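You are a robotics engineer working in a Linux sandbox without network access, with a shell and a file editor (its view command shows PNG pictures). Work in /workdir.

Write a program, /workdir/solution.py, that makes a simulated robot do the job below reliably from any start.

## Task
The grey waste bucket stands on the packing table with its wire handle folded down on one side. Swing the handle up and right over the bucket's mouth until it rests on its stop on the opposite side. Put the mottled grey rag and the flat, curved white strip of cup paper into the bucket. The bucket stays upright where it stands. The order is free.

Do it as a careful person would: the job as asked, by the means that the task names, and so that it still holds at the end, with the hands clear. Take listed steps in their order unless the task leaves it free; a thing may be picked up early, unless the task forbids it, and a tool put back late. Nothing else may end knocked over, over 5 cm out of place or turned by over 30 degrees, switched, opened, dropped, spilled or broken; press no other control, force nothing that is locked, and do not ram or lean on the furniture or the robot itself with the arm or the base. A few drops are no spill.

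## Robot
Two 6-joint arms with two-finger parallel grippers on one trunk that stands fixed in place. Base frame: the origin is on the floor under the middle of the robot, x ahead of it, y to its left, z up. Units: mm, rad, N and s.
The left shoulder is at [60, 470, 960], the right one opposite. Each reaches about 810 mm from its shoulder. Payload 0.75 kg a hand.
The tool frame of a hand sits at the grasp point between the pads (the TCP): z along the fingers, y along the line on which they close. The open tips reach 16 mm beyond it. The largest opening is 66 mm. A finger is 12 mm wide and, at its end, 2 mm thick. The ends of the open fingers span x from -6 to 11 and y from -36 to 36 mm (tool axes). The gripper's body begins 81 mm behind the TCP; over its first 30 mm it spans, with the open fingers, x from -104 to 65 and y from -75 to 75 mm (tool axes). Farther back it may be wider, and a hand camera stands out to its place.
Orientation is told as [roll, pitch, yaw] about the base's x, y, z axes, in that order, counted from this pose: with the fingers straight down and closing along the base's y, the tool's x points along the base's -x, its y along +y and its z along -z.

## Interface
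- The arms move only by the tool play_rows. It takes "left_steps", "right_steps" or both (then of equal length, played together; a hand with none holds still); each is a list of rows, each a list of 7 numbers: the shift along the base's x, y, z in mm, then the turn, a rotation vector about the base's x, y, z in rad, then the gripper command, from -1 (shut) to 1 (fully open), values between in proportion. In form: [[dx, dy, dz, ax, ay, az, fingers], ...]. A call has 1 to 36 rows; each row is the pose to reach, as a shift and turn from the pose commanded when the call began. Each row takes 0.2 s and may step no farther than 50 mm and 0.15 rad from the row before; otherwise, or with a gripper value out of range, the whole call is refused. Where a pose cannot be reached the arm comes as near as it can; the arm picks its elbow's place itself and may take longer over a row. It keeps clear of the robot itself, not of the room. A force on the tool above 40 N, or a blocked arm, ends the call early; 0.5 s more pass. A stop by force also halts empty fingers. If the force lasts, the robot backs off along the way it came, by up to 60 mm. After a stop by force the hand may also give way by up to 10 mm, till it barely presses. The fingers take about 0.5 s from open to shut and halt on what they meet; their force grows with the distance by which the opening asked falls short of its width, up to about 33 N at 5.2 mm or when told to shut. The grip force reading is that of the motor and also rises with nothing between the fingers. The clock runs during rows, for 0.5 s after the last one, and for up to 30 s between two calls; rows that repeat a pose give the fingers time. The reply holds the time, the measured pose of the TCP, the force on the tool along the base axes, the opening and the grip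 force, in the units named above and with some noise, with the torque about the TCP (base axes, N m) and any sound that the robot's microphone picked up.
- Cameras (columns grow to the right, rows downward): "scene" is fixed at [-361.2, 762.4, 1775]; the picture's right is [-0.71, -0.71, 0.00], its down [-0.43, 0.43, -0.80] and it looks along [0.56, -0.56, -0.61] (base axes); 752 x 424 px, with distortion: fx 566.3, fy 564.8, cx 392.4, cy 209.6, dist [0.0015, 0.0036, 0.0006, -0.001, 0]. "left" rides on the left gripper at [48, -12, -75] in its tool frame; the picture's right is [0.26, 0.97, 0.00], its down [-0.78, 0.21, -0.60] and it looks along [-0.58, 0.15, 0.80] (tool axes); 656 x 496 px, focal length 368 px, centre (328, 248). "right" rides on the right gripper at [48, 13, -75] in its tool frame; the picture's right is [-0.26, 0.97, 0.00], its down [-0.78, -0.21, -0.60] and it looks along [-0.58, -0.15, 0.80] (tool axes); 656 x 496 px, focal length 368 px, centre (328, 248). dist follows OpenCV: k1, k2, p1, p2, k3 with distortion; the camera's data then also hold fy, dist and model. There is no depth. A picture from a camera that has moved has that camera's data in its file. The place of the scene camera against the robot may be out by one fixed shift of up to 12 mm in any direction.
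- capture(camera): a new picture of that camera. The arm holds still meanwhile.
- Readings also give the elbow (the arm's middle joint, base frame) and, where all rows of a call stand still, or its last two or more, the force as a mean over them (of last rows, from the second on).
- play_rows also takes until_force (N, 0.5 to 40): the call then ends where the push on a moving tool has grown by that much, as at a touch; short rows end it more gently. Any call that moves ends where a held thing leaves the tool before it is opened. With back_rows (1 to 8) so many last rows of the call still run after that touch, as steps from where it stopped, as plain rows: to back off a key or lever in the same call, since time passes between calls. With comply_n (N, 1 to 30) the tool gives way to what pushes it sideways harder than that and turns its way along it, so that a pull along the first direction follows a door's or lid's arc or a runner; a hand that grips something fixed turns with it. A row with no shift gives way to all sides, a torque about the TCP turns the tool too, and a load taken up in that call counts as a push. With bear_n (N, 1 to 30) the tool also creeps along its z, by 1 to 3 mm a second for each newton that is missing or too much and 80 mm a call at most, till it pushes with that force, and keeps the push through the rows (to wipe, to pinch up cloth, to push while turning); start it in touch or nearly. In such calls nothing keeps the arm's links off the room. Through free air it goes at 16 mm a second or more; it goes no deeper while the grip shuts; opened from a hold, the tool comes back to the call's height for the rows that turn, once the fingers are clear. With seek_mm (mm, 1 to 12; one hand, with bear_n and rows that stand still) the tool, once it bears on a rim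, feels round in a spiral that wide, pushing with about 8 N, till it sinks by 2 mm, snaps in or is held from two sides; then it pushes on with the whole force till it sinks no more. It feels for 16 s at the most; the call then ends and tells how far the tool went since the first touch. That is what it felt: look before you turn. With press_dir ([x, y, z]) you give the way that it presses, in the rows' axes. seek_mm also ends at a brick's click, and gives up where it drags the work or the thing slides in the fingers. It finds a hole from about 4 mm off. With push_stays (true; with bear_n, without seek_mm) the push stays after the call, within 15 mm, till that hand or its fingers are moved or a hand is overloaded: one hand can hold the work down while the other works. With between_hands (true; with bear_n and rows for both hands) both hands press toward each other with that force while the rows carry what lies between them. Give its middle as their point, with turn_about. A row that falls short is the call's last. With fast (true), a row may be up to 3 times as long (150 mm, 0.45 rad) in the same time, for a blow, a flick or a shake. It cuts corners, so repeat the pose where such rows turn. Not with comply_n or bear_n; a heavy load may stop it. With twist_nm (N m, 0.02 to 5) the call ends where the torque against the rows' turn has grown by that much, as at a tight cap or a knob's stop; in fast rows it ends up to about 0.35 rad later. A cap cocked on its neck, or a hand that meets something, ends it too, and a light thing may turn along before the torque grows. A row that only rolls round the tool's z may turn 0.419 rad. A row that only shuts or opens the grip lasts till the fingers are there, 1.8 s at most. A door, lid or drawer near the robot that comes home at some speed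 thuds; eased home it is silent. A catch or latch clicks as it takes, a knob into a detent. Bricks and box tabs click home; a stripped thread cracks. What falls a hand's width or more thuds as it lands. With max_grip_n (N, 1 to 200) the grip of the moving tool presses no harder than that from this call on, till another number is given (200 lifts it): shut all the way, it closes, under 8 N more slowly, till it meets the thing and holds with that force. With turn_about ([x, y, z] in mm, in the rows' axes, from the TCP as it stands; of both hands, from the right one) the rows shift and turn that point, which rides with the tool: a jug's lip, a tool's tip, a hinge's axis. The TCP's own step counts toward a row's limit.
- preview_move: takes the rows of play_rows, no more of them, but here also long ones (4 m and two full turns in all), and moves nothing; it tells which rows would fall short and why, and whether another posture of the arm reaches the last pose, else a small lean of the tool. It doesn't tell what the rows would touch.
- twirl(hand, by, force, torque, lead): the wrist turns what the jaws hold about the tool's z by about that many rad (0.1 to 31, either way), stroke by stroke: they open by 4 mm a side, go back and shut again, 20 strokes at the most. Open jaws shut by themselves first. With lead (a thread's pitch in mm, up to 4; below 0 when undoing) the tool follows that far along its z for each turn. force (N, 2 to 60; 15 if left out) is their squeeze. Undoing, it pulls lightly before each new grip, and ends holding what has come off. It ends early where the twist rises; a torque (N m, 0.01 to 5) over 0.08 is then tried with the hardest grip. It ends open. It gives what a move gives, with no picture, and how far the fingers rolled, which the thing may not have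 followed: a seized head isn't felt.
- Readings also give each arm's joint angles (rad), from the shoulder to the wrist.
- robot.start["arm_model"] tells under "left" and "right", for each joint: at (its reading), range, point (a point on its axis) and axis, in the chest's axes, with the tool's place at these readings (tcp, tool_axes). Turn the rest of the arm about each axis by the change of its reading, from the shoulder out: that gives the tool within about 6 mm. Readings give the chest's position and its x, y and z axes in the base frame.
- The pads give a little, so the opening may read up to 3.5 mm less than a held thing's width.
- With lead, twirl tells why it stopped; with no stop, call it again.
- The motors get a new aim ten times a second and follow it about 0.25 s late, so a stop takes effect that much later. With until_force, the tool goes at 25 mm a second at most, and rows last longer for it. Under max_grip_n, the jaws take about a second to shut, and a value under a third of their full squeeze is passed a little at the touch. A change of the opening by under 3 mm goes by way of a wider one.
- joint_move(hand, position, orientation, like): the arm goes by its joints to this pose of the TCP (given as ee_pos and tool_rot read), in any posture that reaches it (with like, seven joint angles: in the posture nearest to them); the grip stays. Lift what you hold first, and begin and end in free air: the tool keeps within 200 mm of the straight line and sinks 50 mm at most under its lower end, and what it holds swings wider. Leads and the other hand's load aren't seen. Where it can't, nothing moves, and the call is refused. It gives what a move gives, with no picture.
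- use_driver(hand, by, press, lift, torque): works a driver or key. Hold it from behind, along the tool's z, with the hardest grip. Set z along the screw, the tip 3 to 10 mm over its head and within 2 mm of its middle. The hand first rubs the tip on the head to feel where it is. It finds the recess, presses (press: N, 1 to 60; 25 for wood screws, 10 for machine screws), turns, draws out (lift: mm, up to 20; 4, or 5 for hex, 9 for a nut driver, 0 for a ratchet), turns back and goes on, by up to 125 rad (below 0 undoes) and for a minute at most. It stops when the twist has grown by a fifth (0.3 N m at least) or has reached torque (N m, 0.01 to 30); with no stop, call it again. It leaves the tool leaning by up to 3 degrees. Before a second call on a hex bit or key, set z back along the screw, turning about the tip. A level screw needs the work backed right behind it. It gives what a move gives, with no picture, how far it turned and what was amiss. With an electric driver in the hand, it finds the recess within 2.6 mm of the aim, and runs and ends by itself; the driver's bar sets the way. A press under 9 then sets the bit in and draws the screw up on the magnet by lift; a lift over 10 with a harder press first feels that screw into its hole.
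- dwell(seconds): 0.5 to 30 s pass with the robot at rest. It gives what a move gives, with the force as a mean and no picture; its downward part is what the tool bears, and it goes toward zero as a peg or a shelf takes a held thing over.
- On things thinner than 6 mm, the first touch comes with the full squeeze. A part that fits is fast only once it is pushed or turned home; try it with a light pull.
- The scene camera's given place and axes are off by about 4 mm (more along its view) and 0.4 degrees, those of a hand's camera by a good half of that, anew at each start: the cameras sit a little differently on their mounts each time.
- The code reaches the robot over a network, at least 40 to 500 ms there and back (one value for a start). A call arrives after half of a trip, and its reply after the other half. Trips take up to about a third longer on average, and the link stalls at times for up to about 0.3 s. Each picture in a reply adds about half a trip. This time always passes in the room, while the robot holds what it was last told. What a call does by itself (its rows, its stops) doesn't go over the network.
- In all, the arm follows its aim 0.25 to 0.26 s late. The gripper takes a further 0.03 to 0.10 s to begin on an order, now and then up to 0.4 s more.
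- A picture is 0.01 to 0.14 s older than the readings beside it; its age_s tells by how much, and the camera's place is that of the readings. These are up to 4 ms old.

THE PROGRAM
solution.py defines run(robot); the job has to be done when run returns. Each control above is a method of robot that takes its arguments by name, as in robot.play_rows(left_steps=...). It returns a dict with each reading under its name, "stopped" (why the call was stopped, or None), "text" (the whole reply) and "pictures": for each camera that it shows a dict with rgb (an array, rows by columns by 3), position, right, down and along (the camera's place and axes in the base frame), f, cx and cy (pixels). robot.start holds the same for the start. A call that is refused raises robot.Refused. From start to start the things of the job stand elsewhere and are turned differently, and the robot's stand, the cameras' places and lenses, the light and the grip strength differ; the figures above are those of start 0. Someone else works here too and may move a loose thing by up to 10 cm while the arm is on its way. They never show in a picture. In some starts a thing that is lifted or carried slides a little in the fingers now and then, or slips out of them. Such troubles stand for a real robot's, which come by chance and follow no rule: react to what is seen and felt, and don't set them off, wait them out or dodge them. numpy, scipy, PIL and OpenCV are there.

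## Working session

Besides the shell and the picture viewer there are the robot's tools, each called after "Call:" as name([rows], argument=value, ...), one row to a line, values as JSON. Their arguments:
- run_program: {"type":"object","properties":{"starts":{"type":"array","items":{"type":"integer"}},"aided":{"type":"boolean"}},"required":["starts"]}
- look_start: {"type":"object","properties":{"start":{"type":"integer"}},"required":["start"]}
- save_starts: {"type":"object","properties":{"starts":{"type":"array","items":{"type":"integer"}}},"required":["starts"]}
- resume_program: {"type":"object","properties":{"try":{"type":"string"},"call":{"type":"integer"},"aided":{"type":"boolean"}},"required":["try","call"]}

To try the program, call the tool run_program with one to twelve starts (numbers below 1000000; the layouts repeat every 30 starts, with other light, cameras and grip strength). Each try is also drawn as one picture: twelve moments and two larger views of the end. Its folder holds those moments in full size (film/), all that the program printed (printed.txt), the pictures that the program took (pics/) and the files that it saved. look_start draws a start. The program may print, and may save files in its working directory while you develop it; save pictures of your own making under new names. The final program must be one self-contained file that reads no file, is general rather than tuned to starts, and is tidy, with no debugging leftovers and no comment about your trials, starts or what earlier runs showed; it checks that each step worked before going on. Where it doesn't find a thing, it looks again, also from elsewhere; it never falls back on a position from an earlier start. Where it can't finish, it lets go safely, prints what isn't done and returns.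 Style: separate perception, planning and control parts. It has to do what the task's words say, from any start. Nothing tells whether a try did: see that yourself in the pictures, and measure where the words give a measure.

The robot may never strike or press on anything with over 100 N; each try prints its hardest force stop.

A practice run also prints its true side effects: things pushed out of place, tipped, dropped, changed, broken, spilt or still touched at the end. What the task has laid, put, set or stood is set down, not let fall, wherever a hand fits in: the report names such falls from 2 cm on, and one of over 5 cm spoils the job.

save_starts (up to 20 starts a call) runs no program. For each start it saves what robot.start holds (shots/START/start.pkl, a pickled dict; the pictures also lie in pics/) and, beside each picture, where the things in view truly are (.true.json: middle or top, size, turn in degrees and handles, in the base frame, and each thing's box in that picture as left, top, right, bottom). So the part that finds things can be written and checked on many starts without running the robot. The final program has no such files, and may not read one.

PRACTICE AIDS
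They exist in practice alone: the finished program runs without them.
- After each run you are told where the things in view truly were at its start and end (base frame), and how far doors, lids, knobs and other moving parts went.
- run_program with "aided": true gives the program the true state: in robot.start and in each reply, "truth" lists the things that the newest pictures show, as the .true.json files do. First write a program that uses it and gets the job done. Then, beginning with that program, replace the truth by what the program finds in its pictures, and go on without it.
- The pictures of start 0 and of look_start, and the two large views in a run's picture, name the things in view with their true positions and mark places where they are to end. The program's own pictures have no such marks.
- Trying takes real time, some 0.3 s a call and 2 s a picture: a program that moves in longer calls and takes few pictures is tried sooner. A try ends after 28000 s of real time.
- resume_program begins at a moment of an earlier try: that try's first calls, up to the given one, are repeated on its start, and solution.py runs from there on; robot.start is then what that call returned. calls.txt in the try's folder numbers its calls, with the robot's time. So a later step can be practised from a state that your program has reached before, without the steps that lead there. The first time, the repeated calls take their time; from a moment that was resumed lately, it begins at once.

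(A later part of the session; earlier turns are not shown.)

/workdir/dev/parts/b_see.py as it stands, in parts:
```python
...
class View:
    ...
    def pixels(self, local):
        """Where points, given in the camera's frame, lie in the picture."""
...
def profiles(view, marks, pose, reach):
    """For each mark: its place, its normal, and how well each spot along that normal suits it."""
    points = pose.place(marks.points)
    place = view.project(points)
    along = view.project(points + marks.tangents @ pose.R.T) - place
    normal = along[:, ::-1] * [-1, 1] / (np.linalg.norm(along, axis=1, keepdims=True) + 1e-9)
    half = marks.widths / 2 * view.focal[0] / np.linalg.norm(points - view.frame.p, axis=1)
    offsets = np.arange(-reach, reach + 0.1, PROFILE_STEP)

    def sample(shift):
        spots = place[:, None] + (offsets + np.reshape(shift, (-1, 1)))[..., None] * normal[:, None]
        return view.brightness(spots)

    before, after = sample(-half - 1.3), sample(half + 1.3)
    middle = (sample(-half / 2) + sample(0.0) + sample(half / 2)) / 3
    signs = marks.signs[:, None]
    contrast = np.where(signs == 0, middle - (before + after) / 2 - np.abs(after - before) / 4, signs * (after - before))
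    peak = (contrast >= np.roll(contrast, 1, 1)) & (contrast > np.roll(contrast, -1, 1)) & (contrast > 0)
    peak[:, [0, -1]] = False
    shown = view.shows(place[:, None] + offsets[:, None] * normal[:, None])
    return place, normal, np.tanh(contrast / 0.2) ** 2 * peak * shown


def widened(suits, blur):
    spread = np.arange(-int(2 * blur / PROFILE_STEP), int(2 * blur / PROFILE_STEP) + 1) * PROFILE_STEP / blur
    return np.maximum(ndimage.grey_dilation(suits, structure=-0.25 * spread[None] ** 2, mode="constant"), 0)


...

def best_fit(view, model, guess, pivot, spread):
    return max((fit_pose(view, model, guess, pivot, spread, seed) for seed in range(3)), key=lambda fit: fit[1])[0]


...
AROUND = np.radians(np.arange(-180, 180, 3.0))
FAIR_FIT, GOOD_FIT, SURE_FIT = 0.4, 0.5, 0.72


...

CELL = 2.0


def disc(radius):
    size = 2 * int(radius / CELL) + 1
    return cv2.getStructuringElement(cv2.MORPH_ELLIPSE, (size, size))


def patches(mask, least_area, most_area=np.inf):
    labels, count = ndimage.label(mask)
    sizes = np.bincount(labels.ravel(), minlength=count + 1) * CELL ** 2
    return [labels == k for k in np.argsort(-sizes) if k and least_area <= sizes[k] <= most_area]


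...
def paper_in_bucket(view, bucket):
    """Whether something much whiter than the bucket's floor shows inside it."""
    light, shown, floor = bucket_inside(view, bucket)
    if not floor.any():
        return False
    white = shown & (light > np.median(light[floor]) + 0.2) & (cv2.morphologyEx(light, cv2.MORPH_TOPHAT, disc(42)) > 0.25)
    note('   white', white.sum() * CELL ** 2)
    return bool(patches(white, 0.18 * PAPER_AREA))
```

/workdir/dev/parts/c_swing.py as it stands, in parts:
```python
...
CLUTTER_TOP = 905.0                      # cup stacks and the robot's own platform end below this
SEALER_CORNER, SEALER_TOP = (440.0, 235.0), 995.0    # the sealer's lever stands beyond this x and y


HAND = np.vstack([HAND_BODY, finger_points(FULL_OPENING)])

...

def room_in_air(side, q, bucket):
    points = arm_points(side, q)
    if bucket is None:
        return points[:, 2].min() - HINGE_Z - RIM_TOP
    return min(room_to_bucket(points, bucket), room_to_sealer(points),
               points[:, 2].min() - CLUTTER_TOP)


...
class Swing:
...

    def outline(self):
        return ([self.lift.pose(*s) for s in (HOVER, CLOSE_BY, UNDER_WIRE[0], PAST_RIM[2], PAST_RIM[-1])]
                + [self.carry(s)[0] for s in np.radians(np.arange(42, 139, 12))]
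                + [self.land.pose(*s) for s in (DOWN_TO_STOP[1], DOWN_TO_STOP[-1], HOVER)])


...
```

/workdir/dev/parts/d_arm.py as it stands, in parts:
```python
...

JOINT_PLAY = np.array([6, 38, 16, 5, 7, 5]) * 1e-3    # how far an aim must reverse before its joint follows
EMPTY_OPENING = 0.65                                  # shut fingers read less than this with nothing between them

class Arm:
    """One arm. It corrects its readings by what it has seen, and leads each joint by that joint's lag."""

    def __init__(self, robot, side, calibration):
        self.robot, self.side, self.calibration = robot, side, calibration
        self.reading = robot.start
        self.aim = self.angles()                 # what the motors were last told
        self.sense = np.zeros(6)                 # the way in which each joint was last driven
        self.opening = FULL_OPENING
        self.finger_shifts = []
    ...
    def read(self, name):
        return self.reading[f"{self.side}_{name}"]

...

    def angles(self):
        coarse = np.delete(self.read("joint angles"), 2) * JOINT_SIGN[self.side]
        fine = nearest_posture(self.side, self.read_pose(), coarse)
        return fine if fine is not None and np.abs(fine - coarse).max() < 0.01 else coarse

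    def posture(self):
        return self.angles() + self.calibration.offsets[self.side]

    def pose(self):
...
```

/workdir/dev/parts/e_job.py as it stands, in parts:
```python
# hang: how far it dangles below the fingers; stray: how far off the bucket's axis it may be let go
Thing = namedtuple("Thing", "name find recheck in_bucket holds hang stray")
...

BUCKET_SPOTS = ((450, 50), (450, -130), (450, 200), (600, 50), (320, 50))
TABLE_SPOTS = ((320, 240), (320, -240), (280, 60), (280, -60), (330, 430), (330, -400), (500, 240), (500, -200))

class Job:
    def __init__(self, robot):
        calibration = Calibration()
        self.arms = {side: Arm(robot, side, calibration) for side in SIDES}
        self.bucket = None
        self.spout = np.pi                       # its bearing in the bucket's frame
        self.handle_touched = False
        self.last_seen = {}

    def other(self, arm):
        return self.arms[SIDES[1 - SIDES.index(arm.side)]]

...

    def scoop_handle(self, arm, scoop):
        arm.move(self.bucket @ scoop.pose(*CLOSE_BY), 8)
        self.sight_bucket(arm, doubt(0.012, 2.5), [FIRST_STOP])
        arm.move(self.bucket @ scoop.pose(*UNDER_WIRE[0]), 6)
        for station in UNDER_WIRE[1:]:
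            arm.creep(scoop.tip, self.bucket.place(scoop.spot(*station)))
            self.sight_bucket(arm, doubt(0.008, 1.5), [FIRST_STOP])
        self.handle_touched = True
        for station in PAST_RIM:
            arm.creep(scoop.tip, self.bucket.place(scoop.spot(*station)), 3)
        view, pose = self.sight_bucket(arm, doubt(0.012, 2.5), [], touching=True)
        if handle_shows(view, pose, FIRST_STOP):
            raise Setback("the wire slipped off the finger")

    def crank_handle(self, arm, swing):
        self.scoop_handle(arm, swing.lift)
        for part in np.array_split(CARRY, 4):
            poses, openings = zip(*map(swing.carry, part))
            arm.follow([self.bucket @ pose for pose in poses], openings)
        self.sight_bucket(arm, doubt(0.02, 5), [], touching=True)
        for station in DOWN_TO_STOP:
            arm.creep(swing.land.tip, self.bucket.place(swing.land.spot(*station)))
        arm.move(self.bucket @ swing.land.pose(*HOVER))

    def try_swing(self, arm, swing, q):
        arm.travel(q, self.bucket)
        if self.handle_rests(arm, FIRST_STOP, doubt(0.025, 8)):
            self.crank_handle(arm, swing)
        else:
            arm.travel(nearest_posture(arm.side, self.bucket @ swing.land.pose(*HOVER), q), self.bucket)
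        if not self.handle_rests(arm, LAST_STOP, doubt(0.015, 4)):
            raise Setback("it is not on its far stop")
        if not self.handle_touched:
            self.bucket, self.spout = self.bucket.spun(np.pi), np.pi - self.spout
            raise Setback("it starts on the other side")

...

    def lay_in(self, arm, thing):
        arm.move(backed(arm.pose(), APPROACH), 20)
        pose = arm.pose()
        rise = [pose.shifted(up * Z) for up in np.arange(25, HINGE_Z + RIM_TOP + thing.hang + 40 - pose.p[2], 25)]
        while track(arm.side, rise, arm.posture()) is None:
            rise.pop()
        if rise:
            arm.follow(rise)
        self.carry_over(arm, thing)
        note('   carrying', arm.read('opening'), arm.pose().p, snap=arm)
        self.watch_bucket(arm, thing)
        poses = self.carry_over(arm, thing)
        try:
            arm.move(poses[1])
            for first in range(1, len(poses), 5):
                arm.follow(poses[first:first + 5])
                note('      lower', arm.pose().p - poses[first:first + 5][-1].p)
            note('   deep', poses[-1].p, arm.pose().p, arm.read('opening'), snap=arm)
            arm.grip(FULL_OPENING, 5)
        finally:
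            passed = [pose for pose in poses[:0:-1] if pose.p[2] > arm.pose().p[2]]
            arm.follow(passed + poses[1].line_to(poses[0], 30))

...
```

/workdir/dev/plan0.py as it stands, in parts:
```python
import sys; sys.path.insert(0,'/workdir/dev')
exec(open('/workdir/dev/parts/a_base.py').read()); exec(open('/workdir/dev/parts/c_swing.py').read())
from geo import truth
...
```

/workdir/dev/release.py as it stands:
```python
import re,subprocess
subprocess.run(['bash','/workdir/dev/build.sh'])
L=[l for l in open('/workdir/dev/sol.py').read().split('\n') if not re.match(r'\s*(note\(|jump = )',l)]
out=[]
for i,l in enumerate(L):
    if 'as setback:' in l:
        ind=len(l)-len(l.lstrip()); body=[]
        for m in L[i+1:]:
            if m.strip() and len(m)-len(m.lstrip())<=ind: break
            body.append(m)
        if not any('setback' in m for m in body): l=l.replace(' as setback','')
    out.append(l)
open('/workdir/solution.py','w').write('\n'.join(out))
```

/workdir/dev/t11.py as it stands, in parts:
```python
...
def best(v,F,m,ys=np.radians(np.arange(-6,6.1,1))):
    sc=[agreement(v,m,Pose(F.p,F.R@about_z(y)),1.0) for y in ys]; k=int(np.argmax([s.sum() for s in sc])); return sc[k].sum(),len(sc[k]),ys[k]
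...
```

```bash
cd /workdir/dev; python3 - <<'P'
import re
def sub(f,a,b,n=1):
    s=open(f).read(); assert s.count(a)>=1,(f,a); open(f,'w').write(s.replace(a,b))
f='parts/b_see.py'
sub(f,"""    contrast = np.where(signs == 0, middle - (before + after) / 2 - np.abs(after - before) / 4, signs * (after - before))
""","""    ridge = middle - (before + after) / 2 - np.abs(after - before) / 4
    contrast = np.where(signs == 0, ridge, signs * (after - before))
""")
sub(f,"""    white = shown & (light > np.median(light[floor]) + 0.2) & (cv2.morphologyEx(light, cv2.MORPH_TOPHAT, disc(42)) > 0.25)
""","""    stands_out = cv2.morphologyEx(light, cv2.MORPH_TOPHAT, disc(42)) > 0.25
    white = shown & stands_out & (light > np.median(light[floor]) + 0.2)
""")
s=open(f).read(); s=re.sub(r'\btrials\b','samples',s); open(f,'w').write(s)
sub(f,"""            samples = np.vstack([best, best[pick[0]] + 0.5 * (best[pick[1]] - best[pick[2]])
                                + 0.006""","""            samples = np.vstack([best, best[pick[0]] + 0.5 * (best[pick[1]] - best[pick[2]])
                                 + 0.006""")
sub(f,"def widened(suits, blur):\n",'def widened(suits, blur):\n    """The profiles with each peak spread out by this many pixels."""\n')
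sub(f,"def best_fit(view, model, guess, pivot, spread):\n",'def best_fit(view, model, guess, pivot, spread):\n    """The best pose that three independent searches find."""\n')
sub(f,"def patches(mask, least_area, most_area=np.inf):\n",'def patches(mask, least_area, most_area=np.inf):\n    """The connected parts of a mask within these sizes, the largest first."""\n')
sub(f,"CELL = 2.0\n","CELL = 2.0                               # the grid size of the table's map\n")
sub(f,"FAIR_FIT, GOOD_FIT, SURE_FIT = 0.4, 0.5, 0.72\n","FAIR_FIT, GOOD_FIT, SURE_FIT = 0.4, 0.5, 0.72        # levels of support\n")
f='parts/c_swing.py'
sub(f,"""beyond this x and y


HAND = """,'''beyond this x and y
HAND = ''')
sub(f,"def room_in_air(side, q, bucket):\n",'def room_in_air(side, q, bucket):\n    """How far the arm stays from all that stands on the table; the bucket may be anywhere if it is None."""\n')
sub(f,"    def outline(self):\n",'    def outline(self):\n        """A few tool poses from all along the swing, to judge its reach and room by."""\n')
f='parts/d_arm.py'
sub(f,"""class Arm:
""","""class Arm:
""")
sub(f,"""JOINT_PLAY = np.array""","""# ---- one arm ----------------------------------------------------------------

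JOINT_PLAY = np.array""")
sub(f,"    def angles(self):\n",'    def angles(self):\n        """The joint readings, refined by the tool\'s pose, which is told with more digits."""\n')
sub(f,"    def posture(self):\n",'    def posture(self):\n        """The best guess of the true joint angles."""\n')
f='parts/e_job.py'
sub(f,"# hang: how far it dangles","# ---- the job ----------------------------------------------------------------\n\n# hang: how far it dangles")
sub(f,"BUCKET_SPOTS = (","# Where the hands' cameras are pointed, in turn, in search of the bucket and of the things on the table.\nBUCKET_SPOTS = (")
sub(f,"class Job:\n",'class Job:\n    """The steps of the job. Each looks first, checks its result and tries again after a setback."""\n\n')
sub(f,"    def scoop_handle(self, arm, scoop):\n",'    def scoop_handle(self, arm, scoop):\n        """Bring the lower fingertip under the wire and lift it past the rim."""\n')
sub(f,"    def crank_handle(self, arm, swing):\n",'    def crank_handle(self, arm, swing):\n        """Lift the handle, carry it over the mouth and ease it down onto its far stop."""\n')
sub(f,"    def try_swing(self, arm, swing, q):\n",'    def try_swing(self, arm, swing, q):\n        """One attempt at the handle; it may have fallen onto its far stop in the attempt before."""\n')
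sub(f,"    def lay_in(self, arm, thing):\n",'    def lay_in(self, arm, thing):\n        """Lift the thing, lower it as deep into the bucket as the arm fits, let go and come out."""\n')
P
python3 release.py; cd ..; awk 'length>120{print FILENAME":"FNR": "length}' solution.py; python3 -c "import solution"; sed -n '/^# ---- the job/,$p' solution.py | head -150
```

```text
# ---- the job ----------------------------------------------------------------

# hang: how far it dangles below the fingers; stray: how far off the bucket's axis it may be let go
Thing = namedtuple("Thing", "name find recheck in_bucket holds hang stray")
RAG = Thing("rag", find_rag, recheck_rag, rag_in_bucket, rag_holds, 140, 70)
PAPER = Thing("paper strip", find_paper, recheck_paper, paper_in_bucket, paper_holds, 70, 35)

# Where the hands' cameras are pointed, in turn, in search of the bucket and of the things on the table.
BUCKET_SPOTS = ((450, 50), (450, -130), (450, 200), (600, 50), (320, 50))
TABLE_SPOTS = ((320, 240), (320, -240), (280, 60), (280, -60), (330, 430), (330, -400), (500, 240), (500, -200))


class Job:
    """The steps of the job. Each looks first, checks its result and tries again after a setback."""

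    def __init__(self, robot):
        calibration = Calibration()
        self.arms = {side: Arm(robot, side, calibration) for side in SIDES}
        self.bucket = None
        self.spout = np.pi                       # its bearing in the bucket's frame
        self.handle_touched = False
        self.last_seen = {}

    def other(self, arm):
        return self.arms[SIDES[1 - SIDES.index(arm.side)]]

    def use(self, side):
        """This arm, with the other one out of its way."""
        self.other(self.arms[side]).park(self.bucket)
        return self.arms[side]

    def look_down(self, side, spot, distance, tried):
        arm = self.use(side)
        q = plan_look(side, spot, distance, self.bucket, arm.posture(), tried)
        arm.travel(q, self.bucket)
        tried.append(q)
        return arm.look()

    def withdraw(self, arm):
        """Open the hand and draw it back along its fingers until it is in free air."""
        arm.grip(FULL_OPENING)
        for _ in range(5):
            if room_in_air(arm.side, arm.posture(), self.bucket) > 20:
                return
            arm.move(backed(arm.pose(), 40).shifted(8 * Z))

    # ---- the bucket

    def bucket_axes(self):
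        return np.eye(3) if self.bucket is None else self.bucket.R

    def note_bucket(self, arm, body):
        """Take the bucket's place from its body's pose in a view from above; gives that pose corrected."""
        body = arm.learn(body)
        self.bucket = Pose(np.array([*body.p[:2], HINGE_Z]), self.bucket_axes())
        return body

    def bucket_views(self, sides):
        """Look down with these arms in turn; yields the arm, its view and the body's pose where it shows."""
        spots = itertools.cycle([np.array([*spot, HINGE_Z]) for spot in BUCKET_SPOTS])
        spot = next(spots) if self.bucket is None else self.bucket.p
        tried = {side: [] for side in SIDES}
        for side in sides:
            try:
                view = self.look_down(side, spot, 440, tried[side])
            except Setback:
                continue
            body = search_bucket(view, self.bucket_axes())
            if body is not None:
                yield self.arms[side], view, body
            spot = next(spots) if body is None else self.bucket.p

    def find_bucket(self, sides):
        """Look with these arms, and go on until the bucket's spout, and so its hinge line, has been seen."""
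        best = 0.3
        for count, (arm, view, body) in enumerate(self.bucket_views(sides + SIDES * 4), 1):
            body, sure = find_spout(view, body)
            if sure > 0.3:
                body, _ = fit_bucket(view, body.spun(np.pi - self.spout), self.spout, doubt(0.008, 2), body.p)
            body = self.note_bucket(arm, body)
            if sure > best:
                best, self.bucket = sure, Pose(self.bucket.p, axes_from(Z, body.R[:, 1]))
            if count >= len(sides) and best > 0.3:
                return
        raise Setback("the bucket was not found")

    def sight_bucket(self, arm, spread, swings=(FIRST_STOP, LAST_STOP), touching=False):
        """Bring the bucket's pose up to date from close by; gives the view and the pose in it."""
        view = arm.look()
        pose, sure = fit_bucket(view, self.bucket, self.spout, spread, arm.pose().p, swings)
        if sure < SURE_FIT:
            wider = fit_bucket(view, self.bucket, self.spout, doubt(0.03, 14), arm.pose().p, swings)
            if wider[1] > sure + 0.08:
                pose, sure = wider
        if sure < GOOD_FIT:
            raise Setback("the bucket is not where it was")
        self.bucket = pose if touching else arm.learn(pose)
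        return view, pose

    # ---- the handle

    def handle_rests(self, arm, stop, spread):
        """Whether the hand, hovering on that side, sees the handle on that stop."""
        view, pose = self.sight_bucket(arm, spread)
        return handle_shows(view, pose, stop)

    def scoop_handle(self, arm, scoop):
        """Bring the lower fingertip under the wire and lift it past the rim."""
        arm.move(self.bucket @ scoop.pose(*CLOSE_BY), 8)
        self.sight_bucket(arm, doubt(0.012, 2.5), [FIRST_STOP])
        arm.move(self.bucket @ scoop.pose(*UNDER_WIRE[0]), 6)
        for station in UNDER_WIRE[1:]:
            arm.creep(scoop.tip, self.bucket.place(scoop.spot(*station)))
            self.sight_bucket(arm, doubt(0.008, 1.5), [FIRST_STOP])
        self.handle_touched = True
        for station in PAST_RIM:
            arm.creep(scoop.tip, self.bucket.place(scoop.spot(*station)), 3)
        view, pose = self.sight_bucket(arm, doubt(0.012, 2.5), [], touching=True)
        if handle_shows(view, pose, FIRST_STOP):
            raise Setback("the wire slipped off the finger")

    def crank_handle(self, arm, swing):
        """Lift the handle, carry it over the mouth and ease it down onto its far stop."""
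        self.scoop_handle(arm, swing.lift)
        for part in np.array_split(CARRY, 4):
            poses, openings = zip(*map(swing.carry, part))
            arm.follow([self.bucket @ pose for pose in poses], openings)
        self.sight_bucket(arm, doubt(0.02, 5), [], touching=True)
        for station in DOWN_TO_STOP:
            arm.creep(swing.land.tip, self.bucket.place(swing.land.spot(*station)))
        arm.move(self.bucket @ swing.land.pose(*HOVER))

    def try_swing(self, arm, swing, q):
        """One attempt at the handle; it may have fallen onto its far stop in the attempt before."""
        arm.travel(q, self.bucket)
        if self.handle_rests(arm, FIRST_STOP, doubt(0.025, 8)):
            self.crank_handle(arm, swing)
        else:
            arm.travel(nearest_posture(arm.side, self.bucket @ swing.land.pose(*HOVER), q), self.bucket)
        if not self.handle_rests(arm, LAST_STOP, doubt(0.015, 4)):
            raise Setback("it is not on its far stop")
        if not self.handle_touched:
            self.bucket, self.spout = self.bucket.spun(np.pi), np.pi - self.spout
            raise Setback("it starts on the other side")

    def swing_handle(self):
        sides = ("left", "left", "right", "right")
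        for _ in range(6):
            self.find_bucket(sides)
            choices = plan_swings(self.bucket)
```

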